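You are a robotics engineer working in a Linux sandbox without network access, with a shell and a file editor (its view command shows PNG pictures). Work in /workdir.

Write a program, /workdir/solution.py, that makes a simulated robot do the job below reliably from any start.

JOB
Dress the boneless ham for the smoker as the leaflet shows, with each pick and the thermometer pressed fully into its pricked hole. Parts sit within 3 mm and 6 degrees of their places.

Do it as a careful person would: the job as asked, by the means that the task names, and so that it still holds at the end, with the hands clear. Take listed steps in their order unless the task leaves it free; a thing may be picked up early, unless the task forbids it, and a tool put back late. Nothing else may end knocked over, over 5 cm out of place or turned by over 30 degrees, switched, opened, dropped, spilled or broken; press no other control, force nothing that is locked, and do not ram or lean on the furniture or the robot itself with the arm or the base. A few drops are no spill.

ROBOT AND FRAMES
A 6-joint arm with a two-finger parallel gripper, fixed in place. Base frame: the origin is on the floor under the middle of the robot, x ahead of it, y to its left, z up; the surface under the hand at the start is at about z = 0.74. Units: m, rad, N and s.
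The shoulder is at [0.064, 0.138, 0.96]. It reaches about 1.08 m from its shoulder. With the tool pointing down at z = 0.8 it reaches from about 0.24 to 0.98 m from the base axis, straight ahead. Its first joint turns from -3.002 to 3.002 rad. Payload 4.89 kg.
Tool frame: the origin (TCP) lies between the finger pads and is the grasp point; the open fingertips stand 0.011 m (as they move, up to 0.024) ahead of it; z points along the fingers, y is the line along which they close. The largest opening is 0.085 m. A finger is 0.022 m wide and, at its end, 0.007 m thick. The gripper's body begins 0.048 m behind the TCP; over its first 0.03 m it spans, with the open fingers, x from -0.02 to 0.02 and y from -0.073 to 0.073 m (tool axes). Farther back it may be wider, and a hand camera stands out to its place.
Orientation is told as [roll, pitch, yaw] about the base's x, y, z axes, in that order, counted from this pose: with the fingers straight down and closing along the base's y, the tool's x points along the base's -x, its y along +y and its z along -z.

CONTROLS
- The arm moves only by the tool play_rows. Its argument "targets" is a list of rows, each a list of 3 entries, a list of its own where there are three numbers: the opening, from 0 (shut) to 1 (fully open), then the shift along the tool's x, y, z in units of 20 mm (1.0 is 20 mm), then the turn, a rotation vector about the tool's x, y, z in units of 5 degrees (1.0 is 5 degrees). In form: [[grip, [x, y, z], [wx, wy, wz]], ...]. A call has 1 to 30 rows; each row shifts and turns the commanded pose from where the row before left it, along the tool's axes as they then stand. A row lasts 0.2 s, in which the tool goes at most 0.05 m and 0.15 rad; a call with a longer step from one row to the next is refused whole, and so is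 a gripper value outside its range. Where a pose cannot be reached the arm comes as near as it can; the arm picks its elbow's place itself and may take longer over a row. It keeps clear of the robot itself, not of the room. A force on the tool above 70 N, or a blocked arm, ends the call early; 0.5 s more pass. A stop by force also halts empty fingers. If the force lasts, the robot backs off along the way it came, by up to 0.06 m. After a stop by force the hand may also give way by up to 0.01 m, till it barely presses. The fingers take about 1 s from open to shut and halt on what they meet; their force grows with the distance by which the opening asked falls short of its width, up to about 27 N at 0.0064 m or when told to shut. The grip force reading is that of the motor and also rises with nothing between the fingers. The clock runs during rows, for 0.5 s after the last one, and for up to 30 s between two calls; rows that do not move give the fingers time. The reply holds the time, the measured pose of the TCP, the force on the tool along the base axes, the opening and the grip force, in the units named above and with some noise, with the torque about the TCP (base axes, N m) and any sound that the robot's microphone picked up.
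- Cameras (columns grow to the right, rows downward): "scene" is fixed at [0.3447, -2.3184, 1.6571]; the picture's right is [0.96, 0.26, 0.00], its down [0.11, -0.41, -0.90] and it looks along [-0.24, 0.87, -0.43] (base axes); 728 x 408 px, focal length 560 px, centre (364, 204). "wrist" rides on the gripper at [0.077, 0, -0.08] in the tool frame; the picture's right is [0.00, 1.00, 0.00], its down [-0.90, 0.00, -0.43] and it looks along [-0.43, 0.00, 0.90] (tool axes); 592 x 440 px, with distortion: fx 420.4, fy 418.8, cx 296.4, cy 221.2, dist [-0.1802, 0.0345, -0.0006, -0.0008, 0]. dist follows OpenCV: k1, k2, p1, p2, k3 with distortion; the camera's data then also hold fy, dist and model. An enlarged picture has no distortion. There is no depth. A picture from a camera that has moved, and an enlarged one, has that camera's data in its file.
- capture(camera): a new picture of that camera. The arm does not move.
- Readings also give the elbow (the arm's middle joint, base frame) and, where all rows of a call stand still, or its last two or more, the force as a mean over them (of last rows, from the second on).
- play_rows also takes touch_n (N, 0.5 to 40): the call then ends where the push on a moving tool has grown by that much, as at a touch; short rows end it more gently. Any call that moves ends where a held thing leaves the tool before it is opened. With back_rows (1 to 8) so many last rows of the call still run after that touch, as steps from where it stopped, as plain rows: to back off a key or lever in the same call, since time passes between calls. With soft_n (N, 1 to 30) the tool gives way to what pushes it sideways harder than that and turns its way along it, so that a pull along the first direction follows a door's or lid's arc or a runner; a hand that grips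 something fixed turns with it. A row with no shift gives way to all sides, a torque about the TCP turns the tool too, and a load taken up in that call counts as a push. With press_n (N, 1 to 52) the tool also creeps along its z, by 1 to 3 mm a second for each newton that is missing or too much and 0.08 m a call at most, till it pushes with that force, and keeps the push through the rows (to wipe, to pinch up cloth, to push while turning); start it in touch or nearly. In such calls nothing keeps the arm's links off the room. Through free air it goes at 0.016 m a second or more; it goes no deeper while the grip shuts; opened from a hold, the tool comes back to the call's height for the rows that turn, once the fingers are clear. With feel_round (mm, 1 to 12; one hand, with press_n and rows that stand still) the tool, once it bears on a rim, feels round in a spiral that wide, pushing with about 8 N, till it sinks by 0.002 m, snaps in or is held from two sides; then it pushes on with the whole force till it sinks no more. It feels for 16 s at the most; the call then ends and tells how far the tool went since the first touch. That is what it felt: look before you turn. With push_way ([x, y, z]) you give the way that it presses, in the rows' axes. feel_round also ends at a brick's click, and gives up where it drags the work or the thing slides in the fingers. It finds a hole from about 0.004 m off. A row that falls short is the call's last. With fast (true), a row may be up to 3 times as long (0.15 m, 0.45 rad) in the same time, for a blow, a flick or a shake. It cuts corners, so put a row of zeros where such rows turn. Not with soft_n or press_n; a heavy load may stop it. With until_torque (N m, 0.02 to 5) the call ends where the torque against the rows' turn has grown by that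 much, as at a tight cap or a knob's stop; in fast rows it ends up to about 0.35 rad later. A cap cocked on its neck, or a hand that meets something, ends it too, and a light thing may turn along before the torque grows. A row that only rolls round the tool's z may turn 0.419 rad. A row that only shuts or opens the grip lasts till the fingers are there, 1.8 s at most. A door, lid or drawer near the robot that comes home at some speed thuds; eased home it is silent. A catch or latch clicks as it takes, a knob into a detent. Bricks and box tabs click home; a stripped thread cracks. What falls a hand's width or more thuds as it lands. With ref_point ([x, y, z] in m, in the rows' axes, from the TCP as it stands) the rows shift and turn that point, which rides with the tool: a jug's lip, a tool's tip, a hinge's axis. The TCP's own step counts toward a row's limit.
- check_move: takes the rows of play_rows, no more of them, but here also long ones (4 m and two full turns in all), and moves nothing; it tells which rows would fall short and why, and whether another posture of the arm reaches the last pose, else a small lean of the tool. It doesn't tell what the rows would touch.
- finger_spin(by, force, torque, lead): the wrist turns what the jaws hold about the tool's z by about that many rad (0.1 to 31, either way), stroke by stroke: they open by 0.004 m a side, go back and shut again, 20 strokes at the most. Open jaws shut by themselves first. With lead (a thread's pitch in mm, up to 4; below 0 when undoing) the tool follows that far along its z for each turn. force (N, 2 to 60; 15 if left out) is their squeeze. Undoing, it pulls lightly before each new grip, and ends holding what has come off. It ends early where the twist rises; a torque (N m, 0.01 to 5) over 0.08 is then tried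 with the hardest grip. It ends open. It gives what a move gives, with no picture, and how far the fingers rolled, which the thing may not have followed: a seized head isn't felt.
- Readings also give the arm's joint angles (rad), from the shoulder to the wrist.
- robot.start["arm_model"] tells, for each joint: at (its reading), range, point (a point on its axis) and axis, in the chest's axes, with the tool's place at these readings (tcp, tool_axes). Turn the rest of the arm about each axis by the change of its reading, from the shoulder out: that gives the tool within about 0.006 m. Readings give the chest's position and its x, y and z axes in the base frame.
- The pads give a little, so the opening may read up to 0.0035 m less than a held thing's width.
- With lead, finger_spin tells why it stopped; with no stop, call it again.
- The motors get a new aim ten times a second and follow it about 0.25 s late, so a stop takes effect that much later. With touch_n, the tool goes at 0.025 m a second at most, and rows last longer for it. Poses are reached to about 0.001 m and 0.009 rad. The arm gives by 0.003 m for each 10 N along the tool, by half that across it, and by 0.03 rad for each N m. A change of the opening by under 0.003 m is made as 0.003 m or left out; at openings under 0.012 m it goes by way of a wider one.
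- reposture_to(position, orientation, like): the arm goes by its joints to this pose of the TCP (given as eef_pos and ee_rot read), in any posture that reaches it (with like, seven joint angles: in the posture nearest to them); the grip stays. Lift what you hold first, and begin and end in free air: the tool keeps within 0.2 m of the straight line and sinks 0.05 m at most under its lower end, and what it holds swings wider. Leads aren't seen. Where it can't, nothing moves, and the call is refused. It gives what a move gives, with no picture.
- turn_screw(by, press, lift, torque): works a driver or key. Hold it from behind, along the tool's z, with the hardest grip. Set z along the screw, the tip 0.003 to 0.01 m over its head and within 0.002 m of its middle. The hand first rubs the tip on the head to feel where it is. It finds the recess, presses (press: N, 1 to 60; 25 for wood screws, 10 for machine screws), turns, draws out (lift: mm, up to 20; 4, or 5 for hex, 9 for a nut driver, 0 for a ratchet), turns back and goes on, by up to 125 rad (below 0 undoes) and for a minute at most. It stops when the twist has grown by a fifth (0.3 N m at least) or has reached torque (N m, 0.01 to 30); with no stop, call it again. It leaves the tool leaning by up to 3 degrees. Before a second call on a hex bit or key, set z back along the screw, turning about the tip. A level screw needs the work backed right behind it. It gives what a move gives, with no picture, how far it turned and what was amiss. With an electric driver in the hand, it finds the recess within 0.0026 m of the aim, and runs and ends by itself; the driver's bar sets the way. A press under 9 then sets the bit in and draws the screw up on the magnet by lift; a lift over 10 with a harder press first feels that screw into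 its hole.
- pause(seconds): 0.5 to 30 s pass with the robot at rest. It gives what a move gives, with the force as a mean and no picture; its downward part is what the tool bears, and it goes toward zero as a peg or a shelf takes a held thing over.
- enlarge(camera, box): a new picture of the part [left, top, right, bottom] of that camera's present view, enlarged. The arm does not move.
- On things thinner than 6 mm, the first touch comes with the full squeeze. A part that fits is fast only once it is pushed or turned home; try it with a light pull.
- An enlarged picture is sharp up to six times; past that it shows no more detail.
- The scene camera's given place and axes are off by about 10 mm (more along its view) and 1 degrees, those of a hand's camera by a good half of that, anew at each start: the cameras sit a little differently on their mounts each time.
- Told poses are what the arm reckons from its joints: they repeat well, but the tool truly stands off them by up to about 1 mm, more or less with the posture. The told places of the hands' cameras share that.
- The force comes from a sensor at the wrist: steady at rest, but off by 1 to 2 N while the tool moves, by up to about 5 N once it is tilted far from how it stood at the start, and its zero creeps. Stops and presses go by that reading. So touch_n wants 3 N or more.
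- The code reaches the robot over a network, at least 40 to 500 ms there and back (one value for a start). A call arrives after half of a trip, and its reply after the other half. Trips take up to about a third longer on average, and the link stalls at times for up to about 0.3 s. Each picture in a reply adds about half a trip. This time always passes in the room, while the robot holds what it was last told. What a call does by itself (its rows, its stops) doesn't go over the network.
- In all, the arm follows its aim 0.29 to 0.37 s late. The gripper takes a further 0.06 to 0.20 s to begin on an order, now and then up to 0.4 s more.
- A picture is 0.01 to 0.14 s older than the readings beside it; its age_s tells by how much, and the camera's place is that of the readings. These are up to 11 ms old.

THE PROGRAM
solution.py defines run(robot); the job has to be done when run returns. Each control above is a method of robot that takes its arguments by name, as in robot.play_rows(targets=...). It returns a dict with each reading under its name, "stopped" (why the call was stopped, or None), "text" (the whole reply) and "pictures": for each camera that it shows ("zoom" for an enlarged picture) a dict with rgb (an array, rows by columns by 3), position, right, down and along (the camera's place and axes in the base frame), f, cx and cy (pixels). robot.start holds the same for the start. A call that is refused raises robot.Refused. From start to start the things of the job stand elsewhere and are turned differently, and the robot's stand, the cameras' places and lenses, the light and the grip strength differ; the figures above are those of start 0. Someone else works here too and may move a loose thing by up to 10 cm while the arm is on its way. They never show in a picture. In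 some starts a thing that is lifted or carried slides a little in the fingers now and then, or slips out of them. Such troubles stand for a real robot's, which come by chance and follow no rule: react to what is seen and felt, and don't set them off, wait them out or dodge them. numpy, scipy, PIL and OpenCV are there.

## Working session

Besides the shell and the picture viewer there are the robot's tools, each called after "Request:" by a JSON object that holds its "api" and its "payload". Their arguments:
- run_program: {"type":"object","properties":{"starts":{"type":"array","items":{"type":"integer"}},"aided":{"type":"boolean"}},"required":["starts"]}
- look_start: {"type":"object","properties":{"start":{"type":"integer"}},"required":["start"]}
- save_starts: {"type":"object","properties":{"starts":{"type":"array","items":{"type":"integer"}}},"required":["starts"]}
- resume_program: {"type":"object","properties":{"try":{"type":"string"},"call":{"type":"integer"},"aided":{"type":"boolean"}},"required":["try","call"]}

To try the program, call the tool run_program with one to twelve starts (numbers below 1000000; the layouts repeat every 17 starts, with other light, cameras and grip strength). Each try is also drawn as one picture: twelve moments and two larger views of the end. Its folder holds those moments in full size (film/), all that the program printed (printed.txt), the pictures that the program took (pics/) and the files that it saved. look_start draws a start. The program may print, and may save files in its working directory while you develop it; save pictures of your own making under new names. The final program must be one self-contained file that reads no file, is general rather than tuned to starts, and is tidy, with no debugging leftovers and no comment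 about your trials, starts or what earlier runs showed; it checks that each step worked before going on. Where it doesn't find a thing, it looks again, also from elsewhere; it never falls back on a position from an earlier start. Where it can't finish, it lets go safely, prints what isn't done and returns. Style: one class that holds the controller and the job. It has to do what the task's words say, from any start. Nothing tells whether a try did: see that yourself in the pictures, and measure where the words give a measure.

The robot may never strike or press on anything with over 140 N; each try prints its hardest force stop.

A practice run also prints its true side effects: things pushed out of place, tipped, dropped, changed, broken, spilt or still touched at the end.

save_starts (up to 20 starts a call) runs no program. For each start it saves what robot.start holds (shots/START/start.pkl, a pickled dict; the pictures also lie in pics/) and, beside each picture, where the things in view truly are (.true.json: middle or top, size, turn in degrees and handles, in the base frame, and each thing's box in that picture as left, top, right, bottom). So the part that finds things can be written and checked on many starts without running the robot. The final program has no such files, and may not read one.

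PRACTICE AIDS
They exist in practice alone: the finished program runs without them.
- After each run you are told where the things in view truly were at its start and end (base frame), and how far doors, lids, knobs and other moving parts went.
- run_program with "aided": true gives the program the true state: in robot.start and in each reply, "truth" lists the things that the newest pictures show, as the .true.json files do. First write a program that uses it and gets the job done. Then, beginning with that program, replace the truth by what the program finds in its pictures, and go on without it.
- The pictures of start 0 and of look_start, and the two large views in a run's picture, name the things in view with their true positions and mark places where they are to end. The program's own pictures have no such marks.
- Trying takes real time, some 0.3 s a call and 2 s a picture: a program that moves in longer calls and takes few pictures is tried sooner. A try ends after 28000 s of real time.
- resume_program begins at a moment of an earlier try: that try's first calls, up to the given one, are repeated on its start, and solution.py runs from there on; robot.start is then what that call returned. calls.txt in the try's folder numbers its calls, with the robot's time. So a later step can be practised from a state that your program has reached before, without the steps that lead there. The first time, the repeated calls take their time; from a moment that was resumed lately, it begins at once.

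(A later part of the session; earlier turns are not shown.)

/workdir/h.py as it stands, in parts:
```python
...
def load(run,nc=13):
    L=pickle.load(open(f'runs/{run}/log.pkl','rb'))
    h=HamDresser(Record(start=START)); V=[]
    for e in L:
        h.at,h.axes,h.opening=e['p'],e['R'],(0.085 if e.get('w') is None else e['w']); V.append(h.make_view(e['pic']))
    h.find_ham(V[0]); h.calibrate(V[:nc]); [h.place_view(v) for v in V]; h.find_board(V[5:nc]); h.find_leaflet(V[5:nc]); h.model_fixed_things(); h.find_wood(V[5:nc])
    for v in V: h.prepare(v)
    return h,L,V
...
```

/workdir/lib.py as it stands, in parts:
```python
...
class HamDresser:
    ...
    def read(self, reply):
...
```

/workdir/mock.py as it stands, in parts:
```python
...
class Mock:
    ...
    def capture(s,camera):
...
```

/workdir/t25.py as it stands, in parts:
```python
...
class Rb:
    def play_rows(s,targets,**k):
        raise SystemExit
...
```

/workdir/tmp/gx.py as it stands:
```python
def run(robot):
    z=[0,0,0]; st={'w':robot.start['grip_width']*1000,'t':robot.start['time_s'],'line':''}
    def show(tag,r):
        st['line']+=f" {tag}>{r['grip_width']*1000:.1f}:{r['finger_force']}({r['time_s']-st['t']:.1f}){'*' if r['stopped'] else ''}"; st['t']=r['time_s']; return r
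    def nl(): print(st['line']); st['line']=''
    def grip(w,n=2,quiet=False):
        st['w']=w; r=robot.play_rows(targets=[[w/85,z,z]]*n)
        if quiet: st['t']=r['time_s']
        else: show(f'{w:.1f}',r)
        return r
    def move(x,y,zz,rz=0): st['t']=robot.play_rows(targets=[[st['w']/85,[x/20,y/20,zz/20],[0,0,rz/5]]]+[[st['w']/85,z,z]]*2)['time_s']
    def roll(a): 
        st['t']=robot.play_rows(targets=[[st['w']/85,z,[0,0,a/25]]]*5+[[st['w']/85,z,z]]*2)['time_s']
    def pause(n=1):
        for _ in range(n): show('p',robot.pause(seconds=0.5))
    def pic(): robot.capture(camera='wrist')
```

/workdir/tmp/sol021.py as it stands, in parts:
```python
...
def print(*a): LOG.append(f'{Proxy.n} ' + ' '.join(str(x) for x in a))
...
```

```bash
cd /workdir && for s in 4 6 11 14 18 20 21 25 27 28 32; do echo "== $s"; grep -h -B8 "grips" runs/021_start$s/log.txt | grep -E "take|grips" | awk '{if($2=="take"){printf "%s(%s) ", substr($3,1,1), $8} else {$1="";$2=""; printf "%s |", $0}}' | cut -c1-900; echo; done; ls shots | head -3; python3 -c "
import json,glob
f=sorted(glob.glob('shots/0/pics/*wrist*.true.json'))[0]
d=json.load(open(f))
d=d if isinstance(d,list) else d.get('things',d)
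for t in d: 
    if any(k in t['name'] for k in ('ring','cherry','kumq','thermo')): print(t)
" | cut -c1-400 | head -8
```

```text
== 4
r(70)   68.8>69.1:0.1 65.7>66.7:3.9 |r(70)   68.8>69.6:0.1 65.7>66.5:3.7 62.6>65.3:9.7 |r(70)   68.8>69.1:1.4 65.7>67.2:5.4 |r(70)   68.8>69.1:0.9 65.7>67.2:5.8 |c(22)   22.0>22.3:0.0 18.7>21.1:5.5 |c(22)   22.0>22.1:0.2 18.7>20.9:6.7 |c(22)   22.0>22.1:0.0 18.7>20.9:6.0 |c(22)   22.0>22.1:0.0 18.7>20.4:5.7 |k(22)   22.0>22.3:0.1 18.7>21.6:6.7 |k(22)   22.0>22.1:0.1 18.7>21.6:7.7 |k(22)   22.0>22.1:0.0 18.7>21.6:7.9 |k(79)   79.0>79.7:1.7 75.7>78.5:8.5 |k(22)   22.0>21.6:0.1 18.7>21.1:6.0 |t(42)   42.0>42.0:0.1 38.7>41.3:20.9 |

== 6
r(70)   68.8>69.1:0.1 65.7>67.2:4.5 |r(70)   68.8>69.1:1.3 65.7>67.2:5.7 |r(70)   68.8>69.1:1.2 65.7>67.5:5.9 |r(70)   68.8>69.1:0.2 65.7>67.2:2.9 |c(22)   22.0>22.1:0.2 18.7>21.1:7.0 |c(22)   22.0>22.1:0.3 18.7>21.1:5.8 |c(22)   22.0>22.1:0.0 18.7>20.8:5.9 |c(22)   22.0>22.1:0.4 18.7>20.8:5.9 |c(22)   22.0>22.1:0.0 18.7>21.1:5.9 |k(22)   22.0>21.6:0.4 18.7>21.6:5.5 |k(22)   22.0>22.1:0.0 18.7>21.6:5.4 |k(22)   22.0>22.1:0.0 18.7>21.1:3.4 |k(12)   12.0>12.0:0.0 8.7>11.5:9.6 |k(22)   22.0>22.1:0.0 18.7>21.1:3.8 |t(42)   42.0>41.9:0.0 38.7>41.3:17.3 |

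== 11
r(70)   68.8>69.7:1.0 65.7>66.7:6.8 |r(70)   68.8>69.1:0.5 65.7>66.7:5.9 |r(70)   68.8>69.7:0.1 65.7>67.2:4.7 |r(70)   68.8>69.1:1.0 65.7>67.2:6.7 |r(70)   68.8>68.9:0.7 65.7>66.4:5.6 62.6>65.1:12.4 |c(22)   22.0>21.9:1.0 18.7>21.3:5.4 |c(22)   22.0>21.9:0.4 18.7>21.3:6.1 |c(22)   22.0>21.9:0.2 18.7>20.0:6.5 |c(12)   12.0>11.9:0.1 8.7>10.8:13.0 |c(22)   22.0>21.9:0.1 18.7>20.8:6.3 |k(22)   22.0>22.4:0.1 18.7>21.3:9.4 |k(22)   22.0>21.9:0.0 18.7>21.3:7.9 |k(22)   22.0>21.9:0.1 18.7>21.3:9.2 |k(22)   22.0>21.9:0.8 18.7>21.3:11.6 |t(42)   42.0>42.1:0.1 38.7>42.1:18.4 |

== 14
r(70)   68.8>69.4:0.8 65.7>66.7:3.1 |r(70)   68.8>69.8:1.0 65.7>66.7:2.2 62.6>64.4:10.0 |r(70)   68.8>69.4:1.0 65.7>66.7:1.3 62.6>63.6:3.9 |r(70)   68.8>69.8:1.1 65.7>66.7:3.6 |r(70)   68.8>69.0:0.0 65.7>66.3:1.9 62.6>64.0:1.5 |r(70)   68.8>68.6:0.3 65.7>66.7:4.0 |r(70)   68.8>69.0:0.1 65.7>66.3:0.1 62.6>63.6:2.1 |c(22)   22.0>22.2:0.1 18.7>20.7:8.3 |c(22)   22.0>21.8:0.7 18.7>19.1:0.1 15.4>17.5:5.6 |c(22)   22.0>21.8:0.1 18.7>20.3:5.9 |c(22)   22.0>21.8:0.0 18.7>20.3:8.5 |k(22)   22.0>22.2:0.1 18.7>21.1:7.6 |k(22)   22.0>21.8:0.1 18.7>21.1:9.9 |k(22)   22.0>21.8:0.1 18.7>20.3:6.0 |k(22)   22.0>21.8:0.1 18.7>20.7:8.4 |t(42)   42.0>42.1:0.0 38.7>41.3:17.1 |t(42)   42.0>42.1:0.0 38.7>41.7:20.2 |

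== 18
r(70)   68.8>69.1:0.2 65.7>66.0:5.2 62.6>65.1:9.2 |r(70)   68.8>69.1:1.2 65.7>66.7:5.8 |r(70)   68.8>68.5:0.0 65.7>66.7:3.5 |r(70)   68.8>69.1:1.6 65.7>67.3:5.9 |c(22)   22.0>22.0:0.0 18.7>20.5:7.5 |c(22)   22.0>22.0:0.4 18.7>21.1:5.0 |c(22)   22.0>22.0:0.4 18.7>21.1:5.1 |c(22)   22.0>22.0:0.0 18.7>19.5:1.6 15.4>18.3:11.0 |k(22)   22.0>22.0:0.0 18.7>21.1:6.5 |k(22)   22.0>22.0:0.1 18.7>21.1:8.8 |k(22)   22.0>22.0:0.2 18.7>21.1:6.9 |k(22)   22.0>22.0:0.1 18.7>20.8:6.6 |t(42)   42.0>42.5:0.0 38.7>41.2:17.6 |t(42)   42.0>42.5:0.0 38.7>41.2:17.9 |

== 20
r(70)   68.8>69.5:0.9 65.7>67.7:6.1 |r(70)   68.8>69.5:1.2 65.7>67.3:3.2 |r(70)   68.8>69.1:1.2 65.7>66.2:2.4 62.6>64.4:10.2 |r(70)   68.8>69.5:1.0 65.7>67.0:2.7 |c(22)   22.0>22.0:0.1 18.7>18.7:30.3 15.4>17.6:8.2 |c(22)   22.0>22.0:0.1 18.7>28.4:1.2 15.4>17.6:6.9 |c(22)   22.0>22.0:0.1 18.7>18.7:0.0 15.4>16.9:4.4 |c(71)   71.0>71.3:0.7 67.7>68.4:1.9 64.4>66.2:6.2 |c(22)   22.0>22.0:0.9 18.7>20.9:6.9 |c(22)   22.0>22.0:0.6 18.7>21.2:6.2 |k(22)   22.0>21.6:0.1 18.7>21.2:9.4 |k(22)   22.0>22.0:0.0 18.7>21.2:8.5 |k(22)   22.0>22.0:0.1 18.7>21.2:8.2 |k(22)   22.0>22.0:0.1 18.7>20.9:6.2 |r(70)   68.8>69.1:0.6 65.7>65.9:5.5 62.6>64.8:10.7 |r(70)   68.8>69.1:0.0 65.7>66.2:4.1 62.6>65.2:9.2 |k(22)   22.0>22.3:0.1 18.7>20.9:6.5 |k(22)   22.0>22.0:0.1 18.7>20.9:8.6 |r(70)   68.8>69.1:0.2 65.7>66.2:2.0 62.6>64.4:8.5 |

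== 21
r(70)   68.8>69.6:0.9 65.7>66.4:1.2 62.6>64.4:8.5 |r(70)   68.8>69.2:0.8 65.7>66.8:2.6 |r(70)   68.8>69.2:1.3 65.7>66.8:5.7 |r(70)   68.8>69.6:0.0 65.7>66.8:3.1 |c(22)   22.0>22.0:0.4 18.7>20.8:6.3 |c(22)   22.0>22.0:0.4 18.7>20.8:6.2 |c(22)   22.0>22.0:0.1 18.7>20.8:6.2 |c(22)   22.0>22.0:0.0 18.7>20.4:5.9 |k(22)   22.0>22.0:0.1 18.7>21.2:8.9 |k(22)   22.0>22.0:0.0 18.7>21.2:8.0 |k(22)   22.0>22.0:0.0 18.7>21.2:8.8 |k(79)   79.0>79.6:1.1 75.7>78.4:7.8 |k(22)   22.0>21.6:0.0 18.7>21.2:7.3 |t(42)   42.0>42.0:0.1 38.7>41.2:17.7 |

== 25
r(70)   68.8>69.6:0.9 65.7>68.1:5.3 |r(70)   68.8>69.6:0.2 65.7>67.7:4.1 |r(70)   68.8>69.6:0.6 65.7>67.7:4.5 |r(70)   68.8>69.6:0.8 65.7>67.3:3.8 |c(22)   22.0>22.6:0.1 18.7>21.1:4.9 |c(22)   22.0>21.8:0.4 18.7>21.1:5.2 |c(22)   22.0>21.8:0.1 18.7>20.7:3.3 |c(22)   22.0>21.8:0.7 18.7>21.1:5.2 |k(22)   22.0>22.6:0.1 18.7>21.5:4.8 |k(22)   22.0>21.8:0.1 18.7>21.5:5.4 |k(22)   22.0>21.8:0.0 18.7>21.1:6.1 |k(22)   22.0>21.8:0.0 18.7>21.5:5.1 |t(42)   42.0>42.5:0.0 38.7>41.1:17.2 |

== 27
r(70)   68.8>69.5:0.6 65.7>67.6:5.4 |r(70)   68.8>69.5:1.1 65.7>67.2:5.5 |r(70)   68.8>69.3:1.1 65.7>67.2:6.4 |r(70)   68.8>69.3:1.5 65.7>67.2:5.8 |c(22)   22.0>22.5:0.0 18.7>20.4:6.1 |c(22)   22.0>22.1:0.1 18.7>20.8:6.6 |k(22)   22.0>22.1:0.0 18.7>21.2:8.2 |c(22)   22.0>22.1:0.1 18.7>20.8:6.0 |c(71)   71.0>71.2:1.0 67.7>68.9:4.8 |c(22)   22.0>22.5:0.1 18.7>21.2:5.8 |k(22)   22.0>22.1:0.1 18.7>21.2:8.3 |k(22)   22.0>22.1:0.1 18.7>21.6:5.9 |k(22)   22.0>22.1:0.2 18.7>21.2:7.8 |k(22)   22.0>22.1:0.0 18.7>21.2:10.3 |t(42)   42.0>42.4:0.1 38.7>41.2:20.9 |

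== 28
r(70)   68.8>69.6:1.2 65.7>67.2:6.7 |r(70)   68.8>68.9:0.0 65.7>66.8:1.9 62.6>64.8:7.5 |r(70)   68.8>69.6:0.1 65.7>66.8:5.2 |r(70)   68.8>69.3:1.6 65.7>67.5:6.0 |c(22)   22.0>22.4:0.0 18.7>21.3:4.8 |c(22)   22.0>22.0:0.2 18.7>21.3:6.2 |c(22)   22.0>22.0:0.0 18.7>19.9:17.6 |c(22)   22.0>22.4:0.1 18.7>19.2:1.3 15.4>18.5:10.5 |c(12)   12.0>11.9:0.4 8.7>11.2:11.1 |c(22)   22.0>22.0:0.1 18.7>20.6:6.0 |k(22)   22.0>21.7:0.1 18.7>21.3:8.0 |k(22)   22.0>22.0:0.0 18.7>21.3:7.8 |k(22)   22.0>22.0:0.1 18.7>21.3:8.4 |k(22)   22.0>22.0:0.1 18.7>20.3:6.4 |t(42)   42.0>42.3:0.2 38.7>42.0:18.9 |

== 32
r(70)   68.8>69.3:0.0 65.7>66.8:3.8 |r(70)   68.8>69.9:1.6 65.7>66.8:4.7 |r(70)   68.8>69.3:1.2 65.7>67.6:5.9 |r(70)   68.8>69.5:0.9 65.7>66.8:2.2 62.6>65.1:9.3 |c(22)   22.0>22.5:0.0 18.7>21.2:5.0 |c(22)   22.0>22.1:0.4 18.7>20.8:6.4 |c(22)   22.0>22.1:0.8 18.7>20.8:6.6 |c(22)   22.0>22.1:0.1 18.7>20.4:6.3 |c(22)   22.0>22.1:0.6 18.7>20.8:7.1 |k(22)   22.0>22.5:0.1 18.7>21.6:6.3 |k(22)   22.0>22.1:0.0 18.7>21.2:9.9 |k(22)   22.0>22.1:0.0 18.7>21.2:8.2 |k(22)   22.0>22.1:0.1 18.7>20.4:7.2 |t(42)   42.0>42.0:0.0 38.7>41.2:17.1 |

0
1
10
{'name': 'pineapple ring', 'centre': [0.292, 0.712, 0.758], 'size': [0.068, 0.07, 0.012], 'yaw': -76.0, 'tilt': 0, 'foot_top_z': [0.752, 0.764]}
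{'name': 'pineapple ring', 'centre': [0.216, 0.457, 0.758], 'size': [0.068, 0.07, 0.012], 'yaw': 38.0, 'tilt': 0, 'foot_top_z': [0.752, 0.764]}
{'name': 'pineapple ring', 'centre': [0.129, 0.563, 0.758], 'size': [0.068, 0.07, 0.012], 'yaw': -64.0, 'tilt': 0, 'foot_top_z': [0.752, 0.764]}
{'name': 'cherry pick', 'centre': [0.623, 0.045, 0.753], 'size': [0.022, 0.021, 0.072], 'yaw': 93.0, 'tilt': 102, 'foot_top_z': [0.731, 0.775], 'box': [199, 167, 223, 232]}
{'name': 'cherry pick', 'centre': [0.557, 0.285, 0.764], 'size': [0.022, 0.021, 0.072], 'yaw': -53.0, 'tilt': 101, 'foot_top_z': [0.747, 0.782], 'box': [448, 102, 493, 173]}
{'name': 'cherry pick', 'centre': [0.578, 0.093, 0.764], 'size': [0.022, 0.021, 0.072], 'yaw': -2.0, 'tilt': 101, 'foot_top_z': [0.747, 0.782], 'box': [218, 144, 299, 170]}
{'name': 'cherry pick', 'centre': [0.726, 0.263, 0.764], 'size': [0.022, 0.021, 0.072], 'yaw': -12.0, 'tilt': 101, 'foot_top_z': [0.747, 0.782], 'box': [390, 281, 454, 304]}
{'name': 'kumquat pick', 'centre': [0.41, 0.138, 0.75], 'size': [0.022, 0.021, 0.08], 'yaw': 97.0, 'tilt': 92, 'foot_top_z': [0.737, 0.764], 'box': [302, -26, 327, 5]}
```

```bash
cd /workdir && head -8 runs/021_start4/calls.txt | cut -c1-200; for d in runs/018_start* runs/021_start*; do python3 - "$d" <<'E'
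import sys,re
L=open(sys.argv[1]+'/calls.txt').read().split('\n')
t=[];k=[]
for l in L:
    m=re.match(r'\s*(\d+)\D+?([\d.]+) ?s?\W+(\w+)',l)
    if m: t.append(float(m.group(2))); k.append(m.group(3))
d=[t[i]-t[i-1] for i in range(1,len(t)) if k[i]=='capture']
print(sys.argv[1][5:], round(min(d),2) if d else None, end='; ')
E
done; echo; cat src/40_plan.py
```

```text
1 2.9 s play_rows
2 3.1 s capture
3 6.2 s play_rows
4 6.5 s capture
5 10.7 s play_rows
6 10.9 s capture
7 17.2 s play_rows
8 17.5 s capture
018_start0 0.3; 018_start10 0.0; 018_start13 0.0; 018_start14 0.2; 018_start16 0.0; 018_start2 0.3; 018_start3 0.0; 018_start5 0.1; 018_start6 0.1; 018_start7 0.2; 018_start8 0.1; 018_start9 0.1; 021_start11 0.0; 021_start14 0.2; 021_start18 0.2; 021_start20 0.0; 021_start21 0.0; 021_start25 0.0; 021_start27 0.1; 021_start28 0.0; 021_start29 0.3; 021_start32 0.3; 021_start4 0.2; 021_start6 0.1; 

    # ---------------------------------------------------------------- planning

    def grip_choices(self, part):
        """All the ways to set the jaws on a part, with what each is good for and its cost in free air."""
        first, second = across(part.axis)
        steep = abs(part.axis[2]) > 0.8
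        rolls = np.arange(0, 360, 15) if steep else np.add.outer((0, 180), (0, -15, 15, -30, 30)).ravel()
        tilts = (0, -12, 12) if part.kind == "ring" else (0, -15, 15, -30, 30, -40, 40, -50, 50)
        best_depth = (2 if part.kind == "ring" else 7) * MM
        columns = []
        for name, station, width, skews, reluctance in GRIPS[part.kind]:
            roll, skew, tilt, shift, depth, spare = box_corners(
                [rolls * DEG, np.array(skews) * DEG, np.array(tilts) * DEG, np.array([0, -4, 4, -7, 7]) * MM,
                 np.array([3, 6, 9]) * MM, np.array([14, 8, 4]) * MM]).T
            jaws = (np.cos(skew)[:, None] * (np.cos(roll)[:, None] * first + np.sin(roll)[:, None] * second)
                    + np.sin(skew)[:, None] * part.axis)
            back = unit(UP - jaws * jaws[:, 2:])
            way = -np.cos(tilt)[:, None] * back + np.sin(tilt)[:, None] * np.cross(back, jaws)
            axes = np.stack([np.cross(jaws, way), jaws, way], -1)
            at = (part.at + station * MM * part.axis + shift[:, None] * axes[..., 0]
                  + (depth - finger_reach(width * MM))[:, None] * way)
            ahead, _, along = (part.axis @ axes).T
            lean = np.arctan2(ahead, along)
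            square = (name == "head") & (np.abs(skew) < 11 * DEG)
            direct = square & ((lean > 15 * DEG) & (lean < 48 * DEG) | (part.kind == "ring"))
            pivot = square & (lean > 15 * DEG) & (lean < 117 * DEG) & (shift > -5 * MM) & (part.kind in PICKS)
            span = (name == "ends") * width * MM / 2
            stray, sunk = np.abs(shift) + span * np.abs(ahead), depth - span * np.abs(along)
            stick_free = (name != "head") | ((11 * MM + np.abs(shift)) * np.abs(np.tan(skew)) < 8.5 * MM)
            use = np.select([direct, pivot], [PLACE, PIVOT], LAY_DOWN)
            cost = (reluctance + np.choose(use, [0, 1, 4]) + 3 * np.abs(skew) + 0.6 * np.abs(tilt)
                    + 2 * np.abs(jaws[:, 2]) + stray / (6 * MM) + np.abs(sunk - best_depth) / (6 * MM)
                    + ((14 * MM - spare) / (8 * MM)) ** 2 + direct * (part.kind != "ring") * 2 * np.abs(lean - 30 * DEG)
                    + 0.15 * np.abs(self.roll_of(at, axes)) + 0.25 * self.setbacks * self.rng.random(len(at)))
            keep = (np.abs(jaws[:, 2]) < 0.55) & (stray < 7.5 * MM) & (sunk > 2.2 * MM) & stick_free
            columns.append([x[keep] for x in (cost, at, axes, back, use, np.full(len(at), width * MM),
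                                              np.full(len(at), station * MM),
                                              np.minimum(width * MM + spare, WIDEST))])
        return Record(**dict(zip(("cost", "at", "axes", "back", "use", "width", "station", "opening"),
                                 map(np.concatenate, zip(*columns)))))

    def plan_grip(self, part, most=np.inf, instead=None):
        """The cheapest grip that the hand has room for on a part, or on one thought to lie there instead of it."""
        choices, fixed = self.grip_choices(part), self.obstacles(loose=False)
        others = [other for other in self.loose if other is not (instead or part)]
        tips = np.stack([np.stack([x + 0 * choices.width, side * (choices.opening / 2 + out),
                                   finger_reach(choices.opening)], -1)
                         for x in (-11 * MM, 11 * MM) for side in (1, -1) for out in (0, 6.8 * MM)], 1)
        possible = np.flatnonzero((choices.cost < most) & (gaps_to(fixed, carried(choices.at, choices.axes, tips)) > MM))
        possible = possible[self.reachable(choices.at[possible], choices.axes[possible])]
        possible = possible[np.argsort(choices.cost[possible])]
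        best = None
        for first in range(0, len(possible), 200):
            batch = possible[first:first + 200]
            if choices.cost[batch[0]] >= most:
                break
            bound = choices.cost[batch].copy()
            for opening in np.unique(choices.opening[batch]):
                rows = choices.opening[batch] == opening
                skin = carried(choices.at[batch[rows]], choices.axes[batch[rows]], self.hand_model(opening).sparse)
                bound[rows] += crowding(gaps_to(fixed, skin), gaps_to(others, skin), gaps_to([part], skin))
            for number in np.argsort(bound):
                if bound[number] >= most:
                    break
                grip = Record(**{name: values[batch[number]] for name, values in vars(choices).items()})
                self.weigh_grip(grip, part, fixed, others)
                if grip.cost < most:
                    best, most = grip, grip.cost - 0.3
        return best

    def weigh_grip(self, grip, part, fixed, others):
        """Adds to a grip's cost for what its way in and out comes close to, and notes the parts in its way."""
        rises = np.array([0, 5, 12, 22, 35, 50, 65])[:, None] * MM * grip.back
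        axes = np.tile(grip.axes, (len(rises), 1, 1))
        open_hand = carried(grip.at + rises, axes, self.hand_model(grip.opening).dense).reshape(1, -1, 3)
        shut_hand = carried(grip.at[None], axes[:1], self.hand_model(grip.width).dense)
        hand = np.hstack([open_hand, shut_hand])
        lifted = gaps_to(fixed, (part_skin(part) + rises[:, None]).astype(np.float32))
        gaps = [gaps_to([other], hand)[0] for other in others] + [FAR]
        grip.blockers = [other for other, gap in zip(others, gaps) if gap < TOUCH]
        grip.cost += (crowding(gaps_to(fixed, hand)[0], min(gaps), gaps_to([part], open_hand)[0])
                      + max(min(lifted[0], 0) - lifted.min(), 0) / (1.5 * MM))
        if not self.reachable(grip.at + rises[-1], grip.axes):
            grip.cost = np.inf

    def pivot_edges(self):
        """Points on the top edges of the racks and the block, each with the bearing that leads off its edge."""
        for box, side in itertools.product(BOARD_BOXES[1:], range(4)):
            outward, along = heading(side * np.pi / 2), heading((side + 1) * np.pi / 2)
            depth, length = np.abs([outward, along]) @ np.diff(box).ravel() / 2
            for shift in np.linspace(18 * MM - length, length - 18 * MM, 7) if length > 0.05 else [0]:
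                edge = box.mean(1) + depth * outward + shift * along
                yield self.on_board(*edge[:2], box[2, 1]), self.board[2] + side * np.pi / 2

    def plan_pivot(self):
        """Poses that rest the held pick's knob on an edge and swing the hand round the fruit."""
        held, dip = self.held, 25 * DEG
        start = np.arctan2(held.axis[0], held.axis[2])
        fixed, plans = self.obstacles(loose=False), []
        for edge, yaw in self.pivot_edges():
            centre = edge + KNOB_REST[held.kind] * heading(yaw, dip) + 6 * MM * heading(yaw, dip - np.pi / 2)
            resting = part_skin(Record(kind=held.kind, at=centre, axis=heading(yaw, dip)))
            free_end = resting[(resting - centre) @ heading(yaw, dip) > 0]
            if gaps_to(fixed, free_end[None])[0] < 4 * MM:
                continue
            for end in np.array([30, 38, 46]) * DEG:
                leans = np.linspace(start, end, 14)
                ahead, way = heading(yaw, dip + leans - np.pi / 2), heading(yaw, dip + leans)
                axes = np.stack([ahead, np.cross(way, ahead), way], -1)
                at = centre - axes @ held.at
                if not self.reachable(at + [[[0, 0, 0]], [[0, 0, 0.04]]], axes).all():
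                    continue
                hand = carried(at[::-3], axes[::-3], self.hand_model(self.opening).dense)
                gap = gaps_to(fixed, hand).min()
                room = min(gaps_to(self.loose, hand).min(), gaps_to(self.loose, resting[None])[0])
                if gap > 1.5 * MM and room > 3 * MM:
                    cost = (end / (8 * DEG) + max(4 - gap / MM, 0) + max(15 - room / MM, 0) / 5
                            + 0.3 * abs(self.roll_of(at[0], axes[0])) + 2 * np.linalg.norm(at[0] - self.at))
                    plans.append((cost, at, axes))
        if not plans:
            raise Trouble("there is no free edge to turn the pick on")
        return min(plans, key=lambda plan: plan[0])[1:]

    def plan_placing(self, centre):
        """The best pose in which to hold the part upright with its head at this centre, or a little higher."""
        held = self.held
        yaw, rise = box_corners([np.arange(0, 360, 7.5) * DEG, np.array([0, 2, 4, 6]) * MM]).T
        axes = turn(yaw[:, None] * UP) @ shortest_turn(TOOL_DOWN @ held.axis, -UP) @ TOOL_DOWN
        at = centre + rise[:, None] * UP - axes @ held.at
        gap = np.minimum(self.clearance(at, axes, self.opening), self.clearance(at, axes, self.release_opening()))
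        roll = self.roll_of(at, axes)
        cost = (np.maximum(8 - gap / MM, 0) + 3 * np.maximum(2.5 - gap / MM, 0) + 1.6 * rise / MM
                + 0.3 * np.abs(roll - self.roll_of(self.aim, self.aim_axes)) + 2 * np.maximum(np.abs(roll) - 2.4, 0))
        good = self.reachable(at, axes) & self.reachable(at + 0.06 * UP, axes) & (gap > TOUCH)
        if not good.any():
            raise Trouble(f"the hand has no room to set the {held.kind} in")
        best = np.where(good, cost, np.inf).argmin()
        return at[best], axes[best]

    def release_opening(self):
        return min(self.opening + 11 * MM, WIDEST)

    def plan_lay_down(self):
        """A pose from which to let go of the held part so that it comes to lie in the open."""
        held = self.held
        spots = self.placed(self.board, box_corners([(-0.33, -0.29, -0.25, -0.21), (-0.09, -0.045, 0, 0.045, 0.09), (0.012,)]))
        spots = np.vstack([spots, self.placed(self.board, box_corners([(-0.46, 0.46), (-0.12, -0.04, 0.04), (0,)]))])
        yaw, pitch = box_corners([np.arange(0, 360, 20) * DEG, np.arange(-60, 61, 10) * DEG]).T
        axes = hand_axes(yaw, pitch)
        lowest = [(points @ axes[:, 2].T).min(0) for points in
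                  (part_skin(held), self.hand_model(self.opening).dense - MM * UP)]
        height = MM - np.minimum(lowest[0], lowest[1] - 1.5 * MM)
        middle = held.at + held.axis * part_length(held) / 4
        fall = height + axes[:, 2] @ held.at - SHAPES[held.kind][0][3] * (held.kind != "ring")
        slope = np.abs(axes[:, 2] @ held.axis)
        unease = fall / (5 * MM) + 3 * (1 - slope if held.kind == "ring" else slope) + np.abs(pitch)
        room = np.min([np.full(len(spots), 0.1)] + [part_gap(other, spots) for other in self.loose], 0)
        cost = unease + 40 * (0.1 - room[:, None]) + 3 * np.linalg.norm(spots - self.on_board(-0.26, 0), axis=1)[:, None]
        at = spots[:, None] + height[:, None] * UP - (axes @ middle) * [1, 1, 0]
        axes = np.broadcast_to(axes, (*cost.shape, 3, 3))
        cost = cost + 0.3 * np.abs(self.roll_of(at, axes)) + 0.3 * self.rng.random(cost.shape)
        cost[~(self.reachable(at, axes) & self.reachable(at + 0.06 * UP, axes))] = np.inf
        clear = []
        for flat in np.argsort(cost, axis=None)[:1500]:
            pose = at.reshape(-1, 3)[flat], axes.reshape(-1, 3, 3)[flat]
            hand = carried(pose[0][None], pose[1][None], self.hand_model(self.release_opening()).dense)
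            lying = moved(held, *pose)
            walls = self.walls(self.loose)
            if (cost.flat[flat] < np.inf and gaps_to(self.obstacles(), hand)[0] > MM and gaps_to(walls, hand)[0] > 8 * MM
                    and gaps_to(walls, part_skin(lying)[None])[0] > 15 * MM):
                regrip = self.plan_grip(lying, most=5)
                clear.append(pose)
                if regrip and regrip.use != LAY_DOWN:
                    return pose
                if len(clear) > 30:
                    break
        if not clear:
            raise Trouble(f"there is no room to lay the {held.kind} down")
        return clear[0]

    def sweeps(self, part, way, axes, aside):
        """The pushes that the closed fingertips have room for along one line, each with its cost and outcome."""
        fixed, others = self.obstacles(loose=False), [other for other in self.loose if other is not part]
        skin, hand = part_skin(part), self.hand_model(0.0).dense
        tips, hand = hand[hand[:, 2] > -15 * MM] @ axes.T, hand @ axes.T
        drop = min(part.at[2] - skin[:, 2].min(),
                   *(ray_entry(solid.planes, part.at, -UP[None])[0] for solid in self.solids.values()))
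        level = part.at + (finger_reach(0) + 4 * MM - drop) * UP + aside * np.cross(UP, way)
        approach = level + np.arange(-120, 0, 2)[:, None] * MM * way
        apart = gaps_to([part], approach[:, None] + tips)
        start, contact = approach[(apart < 5 * MM).argmax() - 1], approach[(apart < 0).argmax()]
        way_in = start + np.arange(0, HOVER, 0.01)[:, None] * UP
        if (apart.min() > 0 or gaps_to(fixed, (start + hand)[None])[0] < 1.5 * MM
                or not self.reachable(way_in, axes).all()
                or gaps_to(self.obstacles(), way_in[:, None] + hand).min() < 1.5 * MM):
            return
        shifts = np.arange(0, 0.19, 0.01)[:, None] * way
        hands, skins = (contact + shifts)[:, None] + hand, skin + shifts[:, None]
        gaps, scraping = np.minimum.accumulate(gaps_to(fixed, hands)), gaps_to(fixed, skins)
        jostled = [(np.minimum(gaps_to([other], hands), gaps_to([other], skins)) < 0) for other in others]
        free = np.logical_and.accumulate(
            (gaps > 1.5 * MM) & (scraping > min(scraping[0], 0) - 1.5 * MM) & self.on_work_top(part.at + shifts, 0.07)
            & self.reachable(contact + shifts, axes) & self.reachable(contact + shifts + HOVER * UP, axes))
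        for step in np.flatnonzero(free)[2:]:
            pushed = Record(kind=part.kind, at=part.at + shifts[step], axis=part.axis)
            room = gaps_to(self.walls(others), pushed.at[None, None])[0]
            blockers = [other for other, met in zip(others, jostled) if met[1:step + 1].any()]
            cost = (step / 5 + max(4 - gaps[step] / MM, 0) + 2.5 * len(blockers) + abs(aside) / (5 * MM)
                    - room / (3 * MM) + 0.3 * abs(self.roll_of(start, axes)) + self.setbacks * self.rng.random())
            yield Record(cost=cost, use=SWEEP, start=start, end=contact + shifts[step], axes=axes, pushed=pushed,
                         blockers=blockers)

    def plan_sweep(self, part):
        """A straight push with the closed fingertips that brings a part to where it can be gripped."""
        lines = itertools.product(self.board[2] + np.arange(0, 360, 30) * DEG, np.arange(4) * np.pi / 2,
                                  np.array([0, -3, 3, -6, 6, -9, 9]) * MM)
        plans = [plan for yaw, quarter, aside in lines
                 for plan in self.sweeps(part, heading(yaw), hand_axes(yaw + quarter), aside)]
        plans.sort(key=lambda plan: plan.cost)
        tried = []
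        for plan in plans:
            if len(tried) < 10 and all(np.linalg.norm(plan.pushed.at - at) > 15 * MM for at in tried):
                tried.append(plan.pushed.at)
                if self.plan_grip(plan.pushed, 7, instead=part):
                    return plan
        return plans[0] if plans else None

    def plan_access(self, part):
        """A grip or a sweep for a part, and the loose part that should be moved out of its way first, if any."""
        for plan_for in (self.plan_grip, self.plan_sweep):
            plan = plan_for(part)
            for blocker in plan.blockers if plan else []:
                grip = self.plan_grip(blocker)
                if grip and not grip.blockers:
                    return plan, blocker
            if plan and (plan.use == SWEEP or not plan.blockers):
                return plan, None
        raise Trouble(f"the hand has no room to get at the {part.kind}")

    def walls(self, parts):
        """The things that stand up from the table and the board, and these parts."""
        return [solid for name, solid in self.solids.items() if name not in ("table", "board")] + parts
```

```bash
cd /workdir && cp tmp/gx.py solution.py && cat >> solution.py <<'E'
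    def poll(w,n=14):
        st['w']=w; r=robot.play_rows(targets=[[w/85,[0.001,0,0],z]]); t0=st['t']; out=[]
        for _ in range(n):
            out.append(f"{r['time_s']-t0:.1f}:{r['grip_width']*1000:.1f}/{r['finger_force']:.0f}{'*' if r['stopped'] else ''}")
            r=robot.capture(camera='wrist')
        st['t']=r['time_s']; print(w,' '.join(out))
    grip(24); nl(); poll(21.2,8); grip(25); poll(20.8,8); grip(25); poll(20.4,14); grip(25); poll(18.7,20); nl()
E
```

```text
(no output)
```

Request:
{"api": "resume_program", "payload": {"try": "021_start20", "call": 121, "aided": true}}

```text
start 20: the program crashed; ended at 290 s after 3 calls; force stops 0; side effects: garnish cherry1 is still touched; picture: runs/027_start20/film.png
truly, at the start (base frame, m): pineapple ring middle [0.368, 0.798, 0.758], turned -139.0 degrees; pineapple ring middle [0.313, 0.699, 0.758], turned -95.0 degrees; pineapple ring middle [0.396, 0.405, 0.756], turned -23.0 degrees; cherry pick middle [0.677, 0.318, 0.764], turned 132.0 degrees; cherry pick middle [0.523, 0.235, 0.752], turned -5.0 degrees; cherry pick middle [0.717, 0.173, 0.764], turned -33.0 degrees; cherry pick middle [0.804, 0.343, 0.764], turned -58.0 degrees; kumquat pick middle [0.481, 0.243, 0.752], turned -80.0 degrees; kumquat pick middle [0.705, 0.229, 0.764], turned 109.0 degrees; kumquat pick middle [0.838, 0.232, 0.751], turned -130.0 degrees; kumquat pick middle [0.792, 0.437, 0.764], turned -16.0 degrees; meat thermometer middle [0.661, 0.207, 0.763], turned 28.0 degrees
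truly, at the end (base frame, m): pineapple ring middle [0.477, 0.501, 0.848], turned 20.0 degrees; pineapple ring middle [0.536, 0.442, 0.848], turned -165.0 degrees; pineapple ring middle [0.535, 0.559, 0.848], turned -140.0 degrees; pineapple ring middle [0.594, 0.499, 0.848], turned -22.0 degrees; cherry pick middle [0.523, 0.235, 0.752], turned -5.0 degrees; cherry pick middle [0.717, 0.173, 0.764], turned -33.0 degrees; cherry pick middle [0.804, 0.343, 0.764], turned -58.0 degrees; kumquat pick middle [0.481, 0.243, 0.752], turned -80.0 degrees; kumquat pick middle [0.705, 0.229, 0.764], turned 109.0 degrees; kumquat pick middle [0.838, 0.232, 0.751], turned -130.0 degrees; meat thermometer middle [0.661, 0.207, 0.763], turned 28.0 degrees; carving board middle [0.528, 0.493, 0.773], turned -45.0 degrees; boneless ham middle [0.535, 0.5, 0.797], turned -45.0 degrees
 24.0>24.1:0.1(1.5)
Traceback (most recent call last):
  File "solution.py", line 23, in run
    grip(24); nl(); poll(21.2,8); grip(25); poll(20.8,8); grip(25); poll(20.4,14); grip(25); poll(18.7,20); nl()
                    ~~~~^^^^^^^^
  File "solution.py", line 20, in poll
    out.append(f"{r['time_s']-t0:.1f}:{r['grip_width']*1000:.1f}/{r['finger_force']:.0f}{'*' if r['stopped'] else ''}")
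                  ~^^^^^^^^^^
KeyError: 'time_s'
```

```bash
cd /workdir && cp tmp/gx.py solution.py && cat >> solution.py <<'E'
    for w in (21.7,21.4,21.1,20.9,20.7,20.5,20.3,20.1):
        for k in range(3):
            grip(w+4,quiet=True); grip(w); pause()
        nl()
E
```

```text
(no output)
```

Request:
{"api": "resume_program", "payload": {"try": "021_start20", "call": 121, "aided": true}}

```text
start 20: the program ran to its end; ended at 370 s after 72 calls; force stops 0; side effects: garnish cherry1 broken; garnish cherry1 is still touched; picture: runs/028_start20/film.png
truly, at the start (base frame, m): pineapple ring middle [0.368, 0.798, 0.758], turned -139.0 degrees; pineapple ring middle [0.313, 0.699, 0.758], turned -95.0 degrees; pineapple ring middle [0.396, 0.405, 0.756], turned -23.0 degrees; cherry pick middle [0.677, 0.318, 0.764], turned 132.0 degrees; cherry pick middle [0.523, 0.235, 0.752], turned -5.0 degrees; cherry pick middle [0.717, 0.173, 0.764], turned -33.0 degrees; cherry pick middle [0.804, 0.343, 0.764], turned -58.0 degrees; kumquat pick middle [0.481, 0.243, 0.752], turned -80.0 degrees; kumquat pick middle [0.705, 0.229, 0.764], turned 109.0 degrees; kumquat pick middle [0.838, 0.232, 0.751], turned -130.0 degrees; kumquat pick middle [0.792, 0.437, 0.764], turned -16.0 degrees; meat thermometer middle [0.661, 0.207, 0.763], turned 28.0 degrees
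truly, at the end (base frame, m): pineapple ring middle [0.477, 0.501, 0.848], turned 20.0 degrees; pineapple ring middle [0.536, 0.442, 0.848], turned -165.0 degrees; pineapple ring middle [0.535, 0.559, 0.848], turned -140.0 degrees; pineapple ring middle [0.594, 0.499, 0.848], turned -22.0 degrees; cherry pick middle [0.523, 0.235, 0.752], turned -5.0 degrees; cherry pick middle [0.717, 0.173, 0.764], turned -33.0 degrees; cherry pick middle [0.804, 0.343, 0.764], turned -58.0 degrees; kumquat pick middle [0.481, 0.243, 0.752], turned -80.0 degrees; kumquat pick middle [0.705, 0.229, 0.764], turned 109.0 degrees; kumquat pick middle [0.838, 0.232, 0.751], turned -130.0 degrees; meat thermometer middle [0.661, 0.207, 0.763], turned 28.0 degrees; carving board middle [0.528, 0.493, 0.773], turned -45.0 degrees; boneless ham middle [0.535, 0.5, 0.797], turned -45.0 degrees
 21.7>22.0:0.1(1.3) p>22.0:0.0(1.1) 21.7>22.0:0.1(1.3) p>22.0:0.1(1.1) 21.7>22.0:0.0(1.3) p>22.0:0.0(1.1)
 21.4>21.6:1.3(1.1) p>21.6:1.3(1.1) 21.4>21.6:1.1(1.0) p>21.6:0.9(1.2) 21.4>22.0:0.5(1.2) p>22.0:0.1(1.1)
 21.1>21.6:1.0(1.1) p>21.6:1.3(1.1) 21.1>21.6:1.4(1.3) p>21.6:0.9(1.1) 21.1>21.6:0.5(1.3) p>21.6:0.4(1.1)
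 20.9>21.6:1.7(1.1) p>21.6:1.5(1.1) 20.9>21.6:1.4(1.2) p>21.6:1.4(1.2) 20.9>21.6:0.5(1.3) p>21.6:1.1(1.1)
 20.7>21.6:1.6(1.1) p>21.6:1.7(1.1) 20.7>21.6:1.1(1.2) p>21.6:1.1(1.2) 20.7>21.2:2.1(1.1) p>21.2:2.2(1.1)
 20.5>20.9:0.1(1.7)* p>20.9:0.1(1.1) 20.5>20.9:0.1(1.3) p>20.9:0.0(1.1) 20.5>20.9:0.2(1.3) p>20.9:0.0(1.0)
 20.3>20.9:0.1(1.3) p>20.9:0.1(1.1) 20.3>20.9:0.1(1.3) p>20.9:0.0(1.1) 20.3>20.9:0.0(1.2) p>20.9:0.0(1.1)
 20.1>19.4:0.0(1.3) p>19.4:0.1(1.1) 20.1>19.4:0.2(1.1) p>19.4:0.1(1.1) 20.1>19.4:0.0(1.1) p>19.4:0.1(1.0)
```

```bash
cd /workdir && grep -n "take cherry" runs/021_start20/log.txt | head -3; echo; for k in cherry kumquat; do cat runs/021_start*/log.txt runs/018_start*/log.txt | grep "take $k" | awk '{print $6, $8}' | sort | uniq -c; echo; done; grep -E "grips|take cherry" runs/021_start{14,18,20,28}/log.txt | grep -A1 "take cherry" | grep -v '^--' | cut -d: -f2- | paste - - | cut -c1-170
```

```text
45:118 take cherry cost 3.0 P w 22 open 36 lean 102 ay 0.17 tilt 2 
63:159 take cherry cost 10.6 L w 22 open 26 lean -95 ay 0.37 tilt 18 
71:176 take cherry cost 2.3 P w 22 open 36 lean 102 ay 0.17 tilt 2 

      7 D 22
      4 L 12
      8 L 22
      5 L 71
     85 P 22

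      2 D 22
      2 L 12
      2 L 22
      3 L 79
     88 P 22

259 take cherry cost 1.5 P w 22 open 36 lean 101 ay 0.00 tilt 0 	264   grips  22.0>22.2:0.1 18.7>20.7:8.3
293 take cherry cost 1.9 P w 22 open 30 lean 104 ay -0.00 tilt 0 	300   grips  22.0>21.8:0.7 18.7>19.1:0.1 15.4>17.5:5.6
348 take cherry cost 2.8 D w 22 open 36 lean 44 ay 0.17 tilt 30 	353   grips  22.0>21.8:0.1 18.7>20.3:5.9
394 take cherry cost 4.9 P w 22 open 36 lean 104 ay -0.17 tilt 13 	399   grips  22.0>21.8:0.0 18.7>20.3:8.5
116 take cherry cost 1.6 D w 22 open 36 lean 15 ay 0.00 tilt 15 	122   grips  22.0>22.0:0.0 18.7>20.5:7.5
143 take cherry cost 1.3 P w 22 open 36 lean 101 ay -0.00 tilt 0 	148   grips  22.0>22.0:0.4 18.7>21.1:5.0
172 take cherry cost 2.2 P w 22 open 36 lean 117 ay 0.00 tilt 15 	177   grips  22.0>22.0:0.4 18.7>21.1:5.1
206 take cherry cost 3.5 P w 22 open 30 lean 102 ay 0.00 tilt 15 	213   grips  22.0>22.0:0.0 18.7>19.5:1.6 15.4>18.3:11.0
118 take cherry cost 3.0 P w 22 open 36 lean 102 ay 0.17 tilt 2 	124   grips  22.0>22.0:0.1 18.7>18.7:30.3 15.4>17.6:8.2
159 take cherry cost 10.6 L w 22 open 26 lean -95 ay 0.37 tilt 18 	165   grips  22.0>22.0:0.1 18.7>28.4:1.2 15.4>17.6:6.9
176 take cherry cost 2.3 P w 22 open 36 lean 102 ay 0.17 tilt 2 	184   grips  22.0>22.0:0.1 18.7>18.7:0.0 15.4>16.9:4.4
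234 take cherry cost 13.1 L w 71 open 85 lean 106 ay -1.00 tilt 11 	241   grips  71.0>71.3:0.7 67.7>68.4:1.9 64.4>66.2:6.2
252 take cherry cost 1.4 P w 22 open 36 lean 103 ay -0.00 tilt 0 	257   grips  22.0>22.0:0.9 18.7>20.9:6.9
301 take cherry cost 1.7 P w 22 open 36 lean 102 ay 0.00 tilt 0 	307   grips  22.0>22.0:0.6 18.7>21.2:6.2
121 take cherry cost 1.3 P w 22 open 36 lean 102 ay -0.00 tilt 0 	127   grips  22.0>22.4:0.0 18.7>21.3:4.8
153 take cherry cost 1.3 P w 22 open 36 lean 103 ay -0.00 tilt 0 	158   grips  22.0>22.0:0.2 18.7>21.3:6.2
182 take cherry cost 3.0 P w 22 open 36 lean 102 ay -0.00 tilt 15 	188   grips  22.0>22.0:0.0 18.7>19.9:17.6
215 take cherry cost 3.8 P w 22 open 36 lean 111 ay 0.00 tilt 14 	221   grips  22.0>22.4:0.1 18.7>19.2:1.3 15.4>18.5:10.5
248 take cherry cost 8.3 L w 12 open 26 lean -101 ay 0.00 tilt 0 	253   grips  12.0>11.9:0.4 8.7>11.2:11.1
264 take cherry cost 2.2 P w 22 open 36 lean 102 ay 0.17 tilt 2 	269   grips  22.0>22.0:0.1 18.7>20.6:6.0
```

```bash
cd /workdir && cp tmp/gx.py solution.py && cat >> solution.py <<'E'
    move(0,0,0,10); move(-22.5,0,1)
    grip(16); grip(12); nl()
    for w in (11.2,10.8,10.4,10.0,9.6,9.2,8.8,8.0):
        for k in range(4):
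            grip(15.3,quiet=True); grip(w); pause()
        nl()
    grip(0); pause(4); grip(30); nl()
E
```

```text
(no output)
```

Request:
{"api": "resume_program", "payload": {"try": "021_start20", "call": 121, "aided": true}}

```text
start 20: the program ran to its end; ended at 422 s after 106 calls; force stops 0; side effects: garnish cherry1 broken; picture: runs/029_start20/film.png
truly, at the start (base frame, m): pineapple ring middle [0.368, 0.798, 0.758], turned -139.0 degrees; pineapple ring middle [0.313, 0.699, 0.758], turned -95.0 degrees; pineapple ring middle [0.396, 0.405, 0.756], turned -23.0 degrees; cherry pick middle [0.677, 0.318, 0.764], turned 132.0 degrees; cherry pick middle [0.523, 0.235, 0.752], turned -5.0 degrees; cherry pick middle [0.717, 0.173, 0.764], turned -33.0 degrees; cherry pick middle [0.804, 0.343, 0.764], turned -58.0 degrees; kumquat pick middle [0.481, 0.243, 0.752], turned -80.0 degrees; kumquat pick middle [0.705, 0.229, 0.764], turned 109.0 degrees; kumquat pick middle [0.838, 0.232, 0.751], turned -130.0 degrees; kumquat pick middle [0.792, 0.437, 0.764], turned -16.0 degrees; meat thermometer middle [0.661, 0.207, 0.763], turned 28.0 degrees
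truly, at the end (base frame, m): pineapple ring middle [0.477, 0.501, 0.848], turned 20.0 degrees; pineapple ring middle [0.536, 0.442, 0.848], turned -165.0 degrees; pineapple ring middle [0.535, 0.559, 0.848], turned -140.0 degrees; pineapple ring middle [0.594, 0.499, 0.848], turned -22.0 degrees; cherry pick middle [0.523, 0.235, 0.752], turned -5.0 degrees; cherry pick middle [0.717, 0.173, 0.764], turned -33.0 degrees; cherry pick middle [0.804, 0.343, 0.764], turned -58.0 degrees; kumquat pick middle [0.481, 0.243, 0.752], turned -80.0 degrees; kumquat pick middle [0.705, 0.229, 0.764], turned 109.0 degrees; kumquat pick middle [0.838, 0.232, 0.751], turned -130.0 degrees; meat thermometer middle [0.661, 0.207, 0.763], turned 28.0 degrees; carving board middle [0.528, 0.493, 0.773], turned -45.0 degrees; boneless ham middle [0.535, 0.5, 0.797], turned -45.0 degrees
 16.0>15.8:0.2(1.5) 12.0>11.9:0.0(1.3)
 11.2>11.5:1.4(1.1) p>11.5:1.4(1.1) 11.2>11.5:0.5(1.3) p>11.5:0.3(1.1) 11.2>11.9:0.5(1.2) p>11.9:0.3(1.1) 11.2>11.5:2.2(1.3) p>11.5:2.4(1.1)
 10.8>11.5:2.9(1.3) p>11.5:3.5(1.1) 10.8>11.5:1.3(1.3) p>11.5:2.0(1.1) 10.8>11.5:2.2(1.3) p>11.5:2.5(1.1) 10.8>11.5:1.7(1.3) p>11.5:1.4(1.0)
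 10.4>13.7:0.8(1.6)* p>10.8:0.1(1.1) 10.4>10.8:2.5(1.3) p>10.8:2.1(1.1) 10.4>10.8:0.8(1.3) p>10.8:0.9(1.1) 10.4>10.8:1.0(1.3) p>10.8:0.8(1.1)
 10.0>10.4:2.1(1.3) p>10.4:2.2(1.1) 10.0>10.8:1.0(1.3) p>10.8:1.4(1.1) 10.0>10.4:3.8(1.3) p>10.4:3.9(1.1) 10.0>10.8:1.5(1.3) p>10.8:1.8(1.1)
 9.6>10.4:4.1(1.3) p>10.4:3.8(1.1) 9.6>10.1:0.2(1.5)* p>10.1:0.1(1.1) 9.6>10.1:0.0(1.3) p>10.1:0.0(1.1) 9.6>10.1:0.2(1.2) p>10.1:0.1(1.2)
 9.2>9.7:4.1(1.3) p>9.7:3.4(1.1) 9.2>9.7:3.1(1.3) p>9.7:2.7(1.1) 9.2>9.7:2.7(1.3) p>9.7:2.6(1.1) 9.2>9.7:2.6(1.5) p>9.7:3.3(1.1)
 8.8>9.7:2.3(1.3) p>9.7:2.6(1.1) 8.8>9.7:2.5(1.3) p>9.7:2.5(1.0) 8.8>10.8:1.2(1.6)* p>9.7:0.3(1.1) 8.8>9.7:0.5(1.3) p>9.7:0.7(1.1)
 8.0>9.4:5.6(1.5) p>9.4:6.0(1.1) 8.0>9.4:5.4(1.3) p>9.4:5.6(1.1) 8.0>9.4:5.3(1.2) p>9.4:5.6(1.1) 8.0>9.4:5.4(1.5) p>9.4:5.3(1.1)
 0.0>9.4:5.7(5.9) p>9.4:5.5(1.1) p>9.4:5.1(1.1) p>9.4:5.6(1.1) p>9.4:4.9(1.1) 30.0>30.2:0.1(1.5)
```

```bash
cd /workdir && cp tmp/gx.py solution.py && cat >> solution.py <<'E'
    for k in range(24):
        grip(27,quiet=True); grip(22.5,quiet=True); grip(17.6)
        if k%4==3: pause(); nl()
    for w in (22,21.5,21,20.5):
        grip(27,quiet=True); grip(w)
    nl()
E
```

```text
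(no output)
```

Request:
{"api": "resume_program", "payload": {"try": "021_start20", "call": 121, "aided": true}}

```text
start 20: the program ran to its end; ended at 404 s after 86 calls; force stops 0; side effects: none; picture: runs/030_start20/film.png
truly, at the start (base frame, m): pineapple ring middle [0.368, 0.798, 0.758], turned -139.0 degrees; pineapple ring middle [0.313, 0.699, 0.758], turned -95.0 degrees; pineapple ring middle [0.396, 0.405, 0.756], turned -23.0 degrees; cherry pick middle [0.677, 0.318, 0.764], turned 132.0 degrees; cherry pick middle [0.523, 0.235, 0.752], turned -5.0 degrees; cherry pick middle [0.717, 0.173, 0.764], turned -33.0 degrees; cherry pick middle [0.804, 0.343, 0.764], turned -58.0 degrees; kumquat pick middle [0.481, 0.243, 0.752], turned -80.0 degrees; kumquat pick middle [0.705, 0.229, 0.764], turned 109.0 degrees; kumquat pick middle [0.838, 0.232, 0.751], turned -130.0 degrees; kumquat pick middle [0.792, 0.437, 0.764], turned -16.0 degrees; meat thermometer middle [0.661, 0.207, 0.763], turned 28.0 degrees
truly, at the end (base frame, m): pineapple ring middle [0.477, 0.501, 0.848], turned 20.0 degrees; pineapple ring middle [0.536, 0.442, 0.848], turned -165.0 degrees; pineapple ring middle [0.535, 0.559, 0.848], turned -140.0 degrees; pineapple ring middle [0.594, 0.499, 0.848], turned -22.0 degrees; cherry pick middle [0.523, 0.235, 0.752], turned -5.0 degrees; cherry pick middle [0.717, 0.173, 0.764], turned -33.0 degrees; cherry pick middle [0.804, 0.343, 0.764], turned -58.0 degrees; kumquat pick middle [0.481, 0.243, 0.752], turned -80.0 degrees; kumquat pick middle [0.705, 0.229, 0.764], turned 109.0 degrees; kumquat pick middle [0.838, 0.232, 0.751], turned -130.0 degrees; meat thermometer middle [0.661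, 0.207, 0.763], turned 28.0 degrees; carving board middle [0.528, 0.493, 0.773], turned -45.0 degrees; boneless ham middle [0.535, 0.5, 0.797], turned -45.0 degrees
 17.6>20.5:9.3(2.1) 17.6>20.5:10.5(1.5) 17.6>20.5:9.9(1.9) 17.6>20.5:11.5(1.5) p>20.5:11.5(1.1)
 17.6>20.5:11.1(1.9) 17.6>20.5:12.3(1.5) 17.6>20.5:11.7(1.9) 17.6>20.5:11.3(1.5) p>20.5:11.6(1.1)
 17.6>20.5:9.5(1.8) 17.6>20.5:8.7(1.3) 17.6>20.5:7.8(1.5) 17.6>20.5:8.4(1.5) p>20.5:8.0(1.1)
 17.6>20.5:8.2(1.5) 17.6>20.5:9.1(1.9) 17.6>20.5:8.0(1.2) 17.6>20.5:8.1(1.5) p>20.5:7.8(1.1)
 17.6>20.5:7.7(1.2) 17.6>20.5:7.7(1.3) 17.6>20.5:7.6(1.3) 17.6>20.5:7.6(1.5) p>20.5:7.9(1.1)
 17.6>20.5:7.6(1.5) 17.6>20.5:7.9(1.3) 17.6>20.5:8.1(1.5) 17.6>20.5:8.0(1.5) p>20.5:8.0(1.1)
 22.0>22.3:0.0(1.3) 21.5>21.6:0.6(1.3) 21.0>21.2:1.5(1.2) 20.5>23.0:1.2(1.7)*
```

```bash
cd /workdir && cp tmp/gx.py solution.py && cat >> solution.py <<'E'
    for w,n in ((17.0,16),(18.2,12),(18.7,16)):
      for k in range(n):
        grip(27,quiet=True); grip(22,quiet=True); r=grip(w)
        if k%8==7: nl()
      nl(); grip(27,quiet=True); grip(21.6); nl()
E
```

```text
(no output)
```

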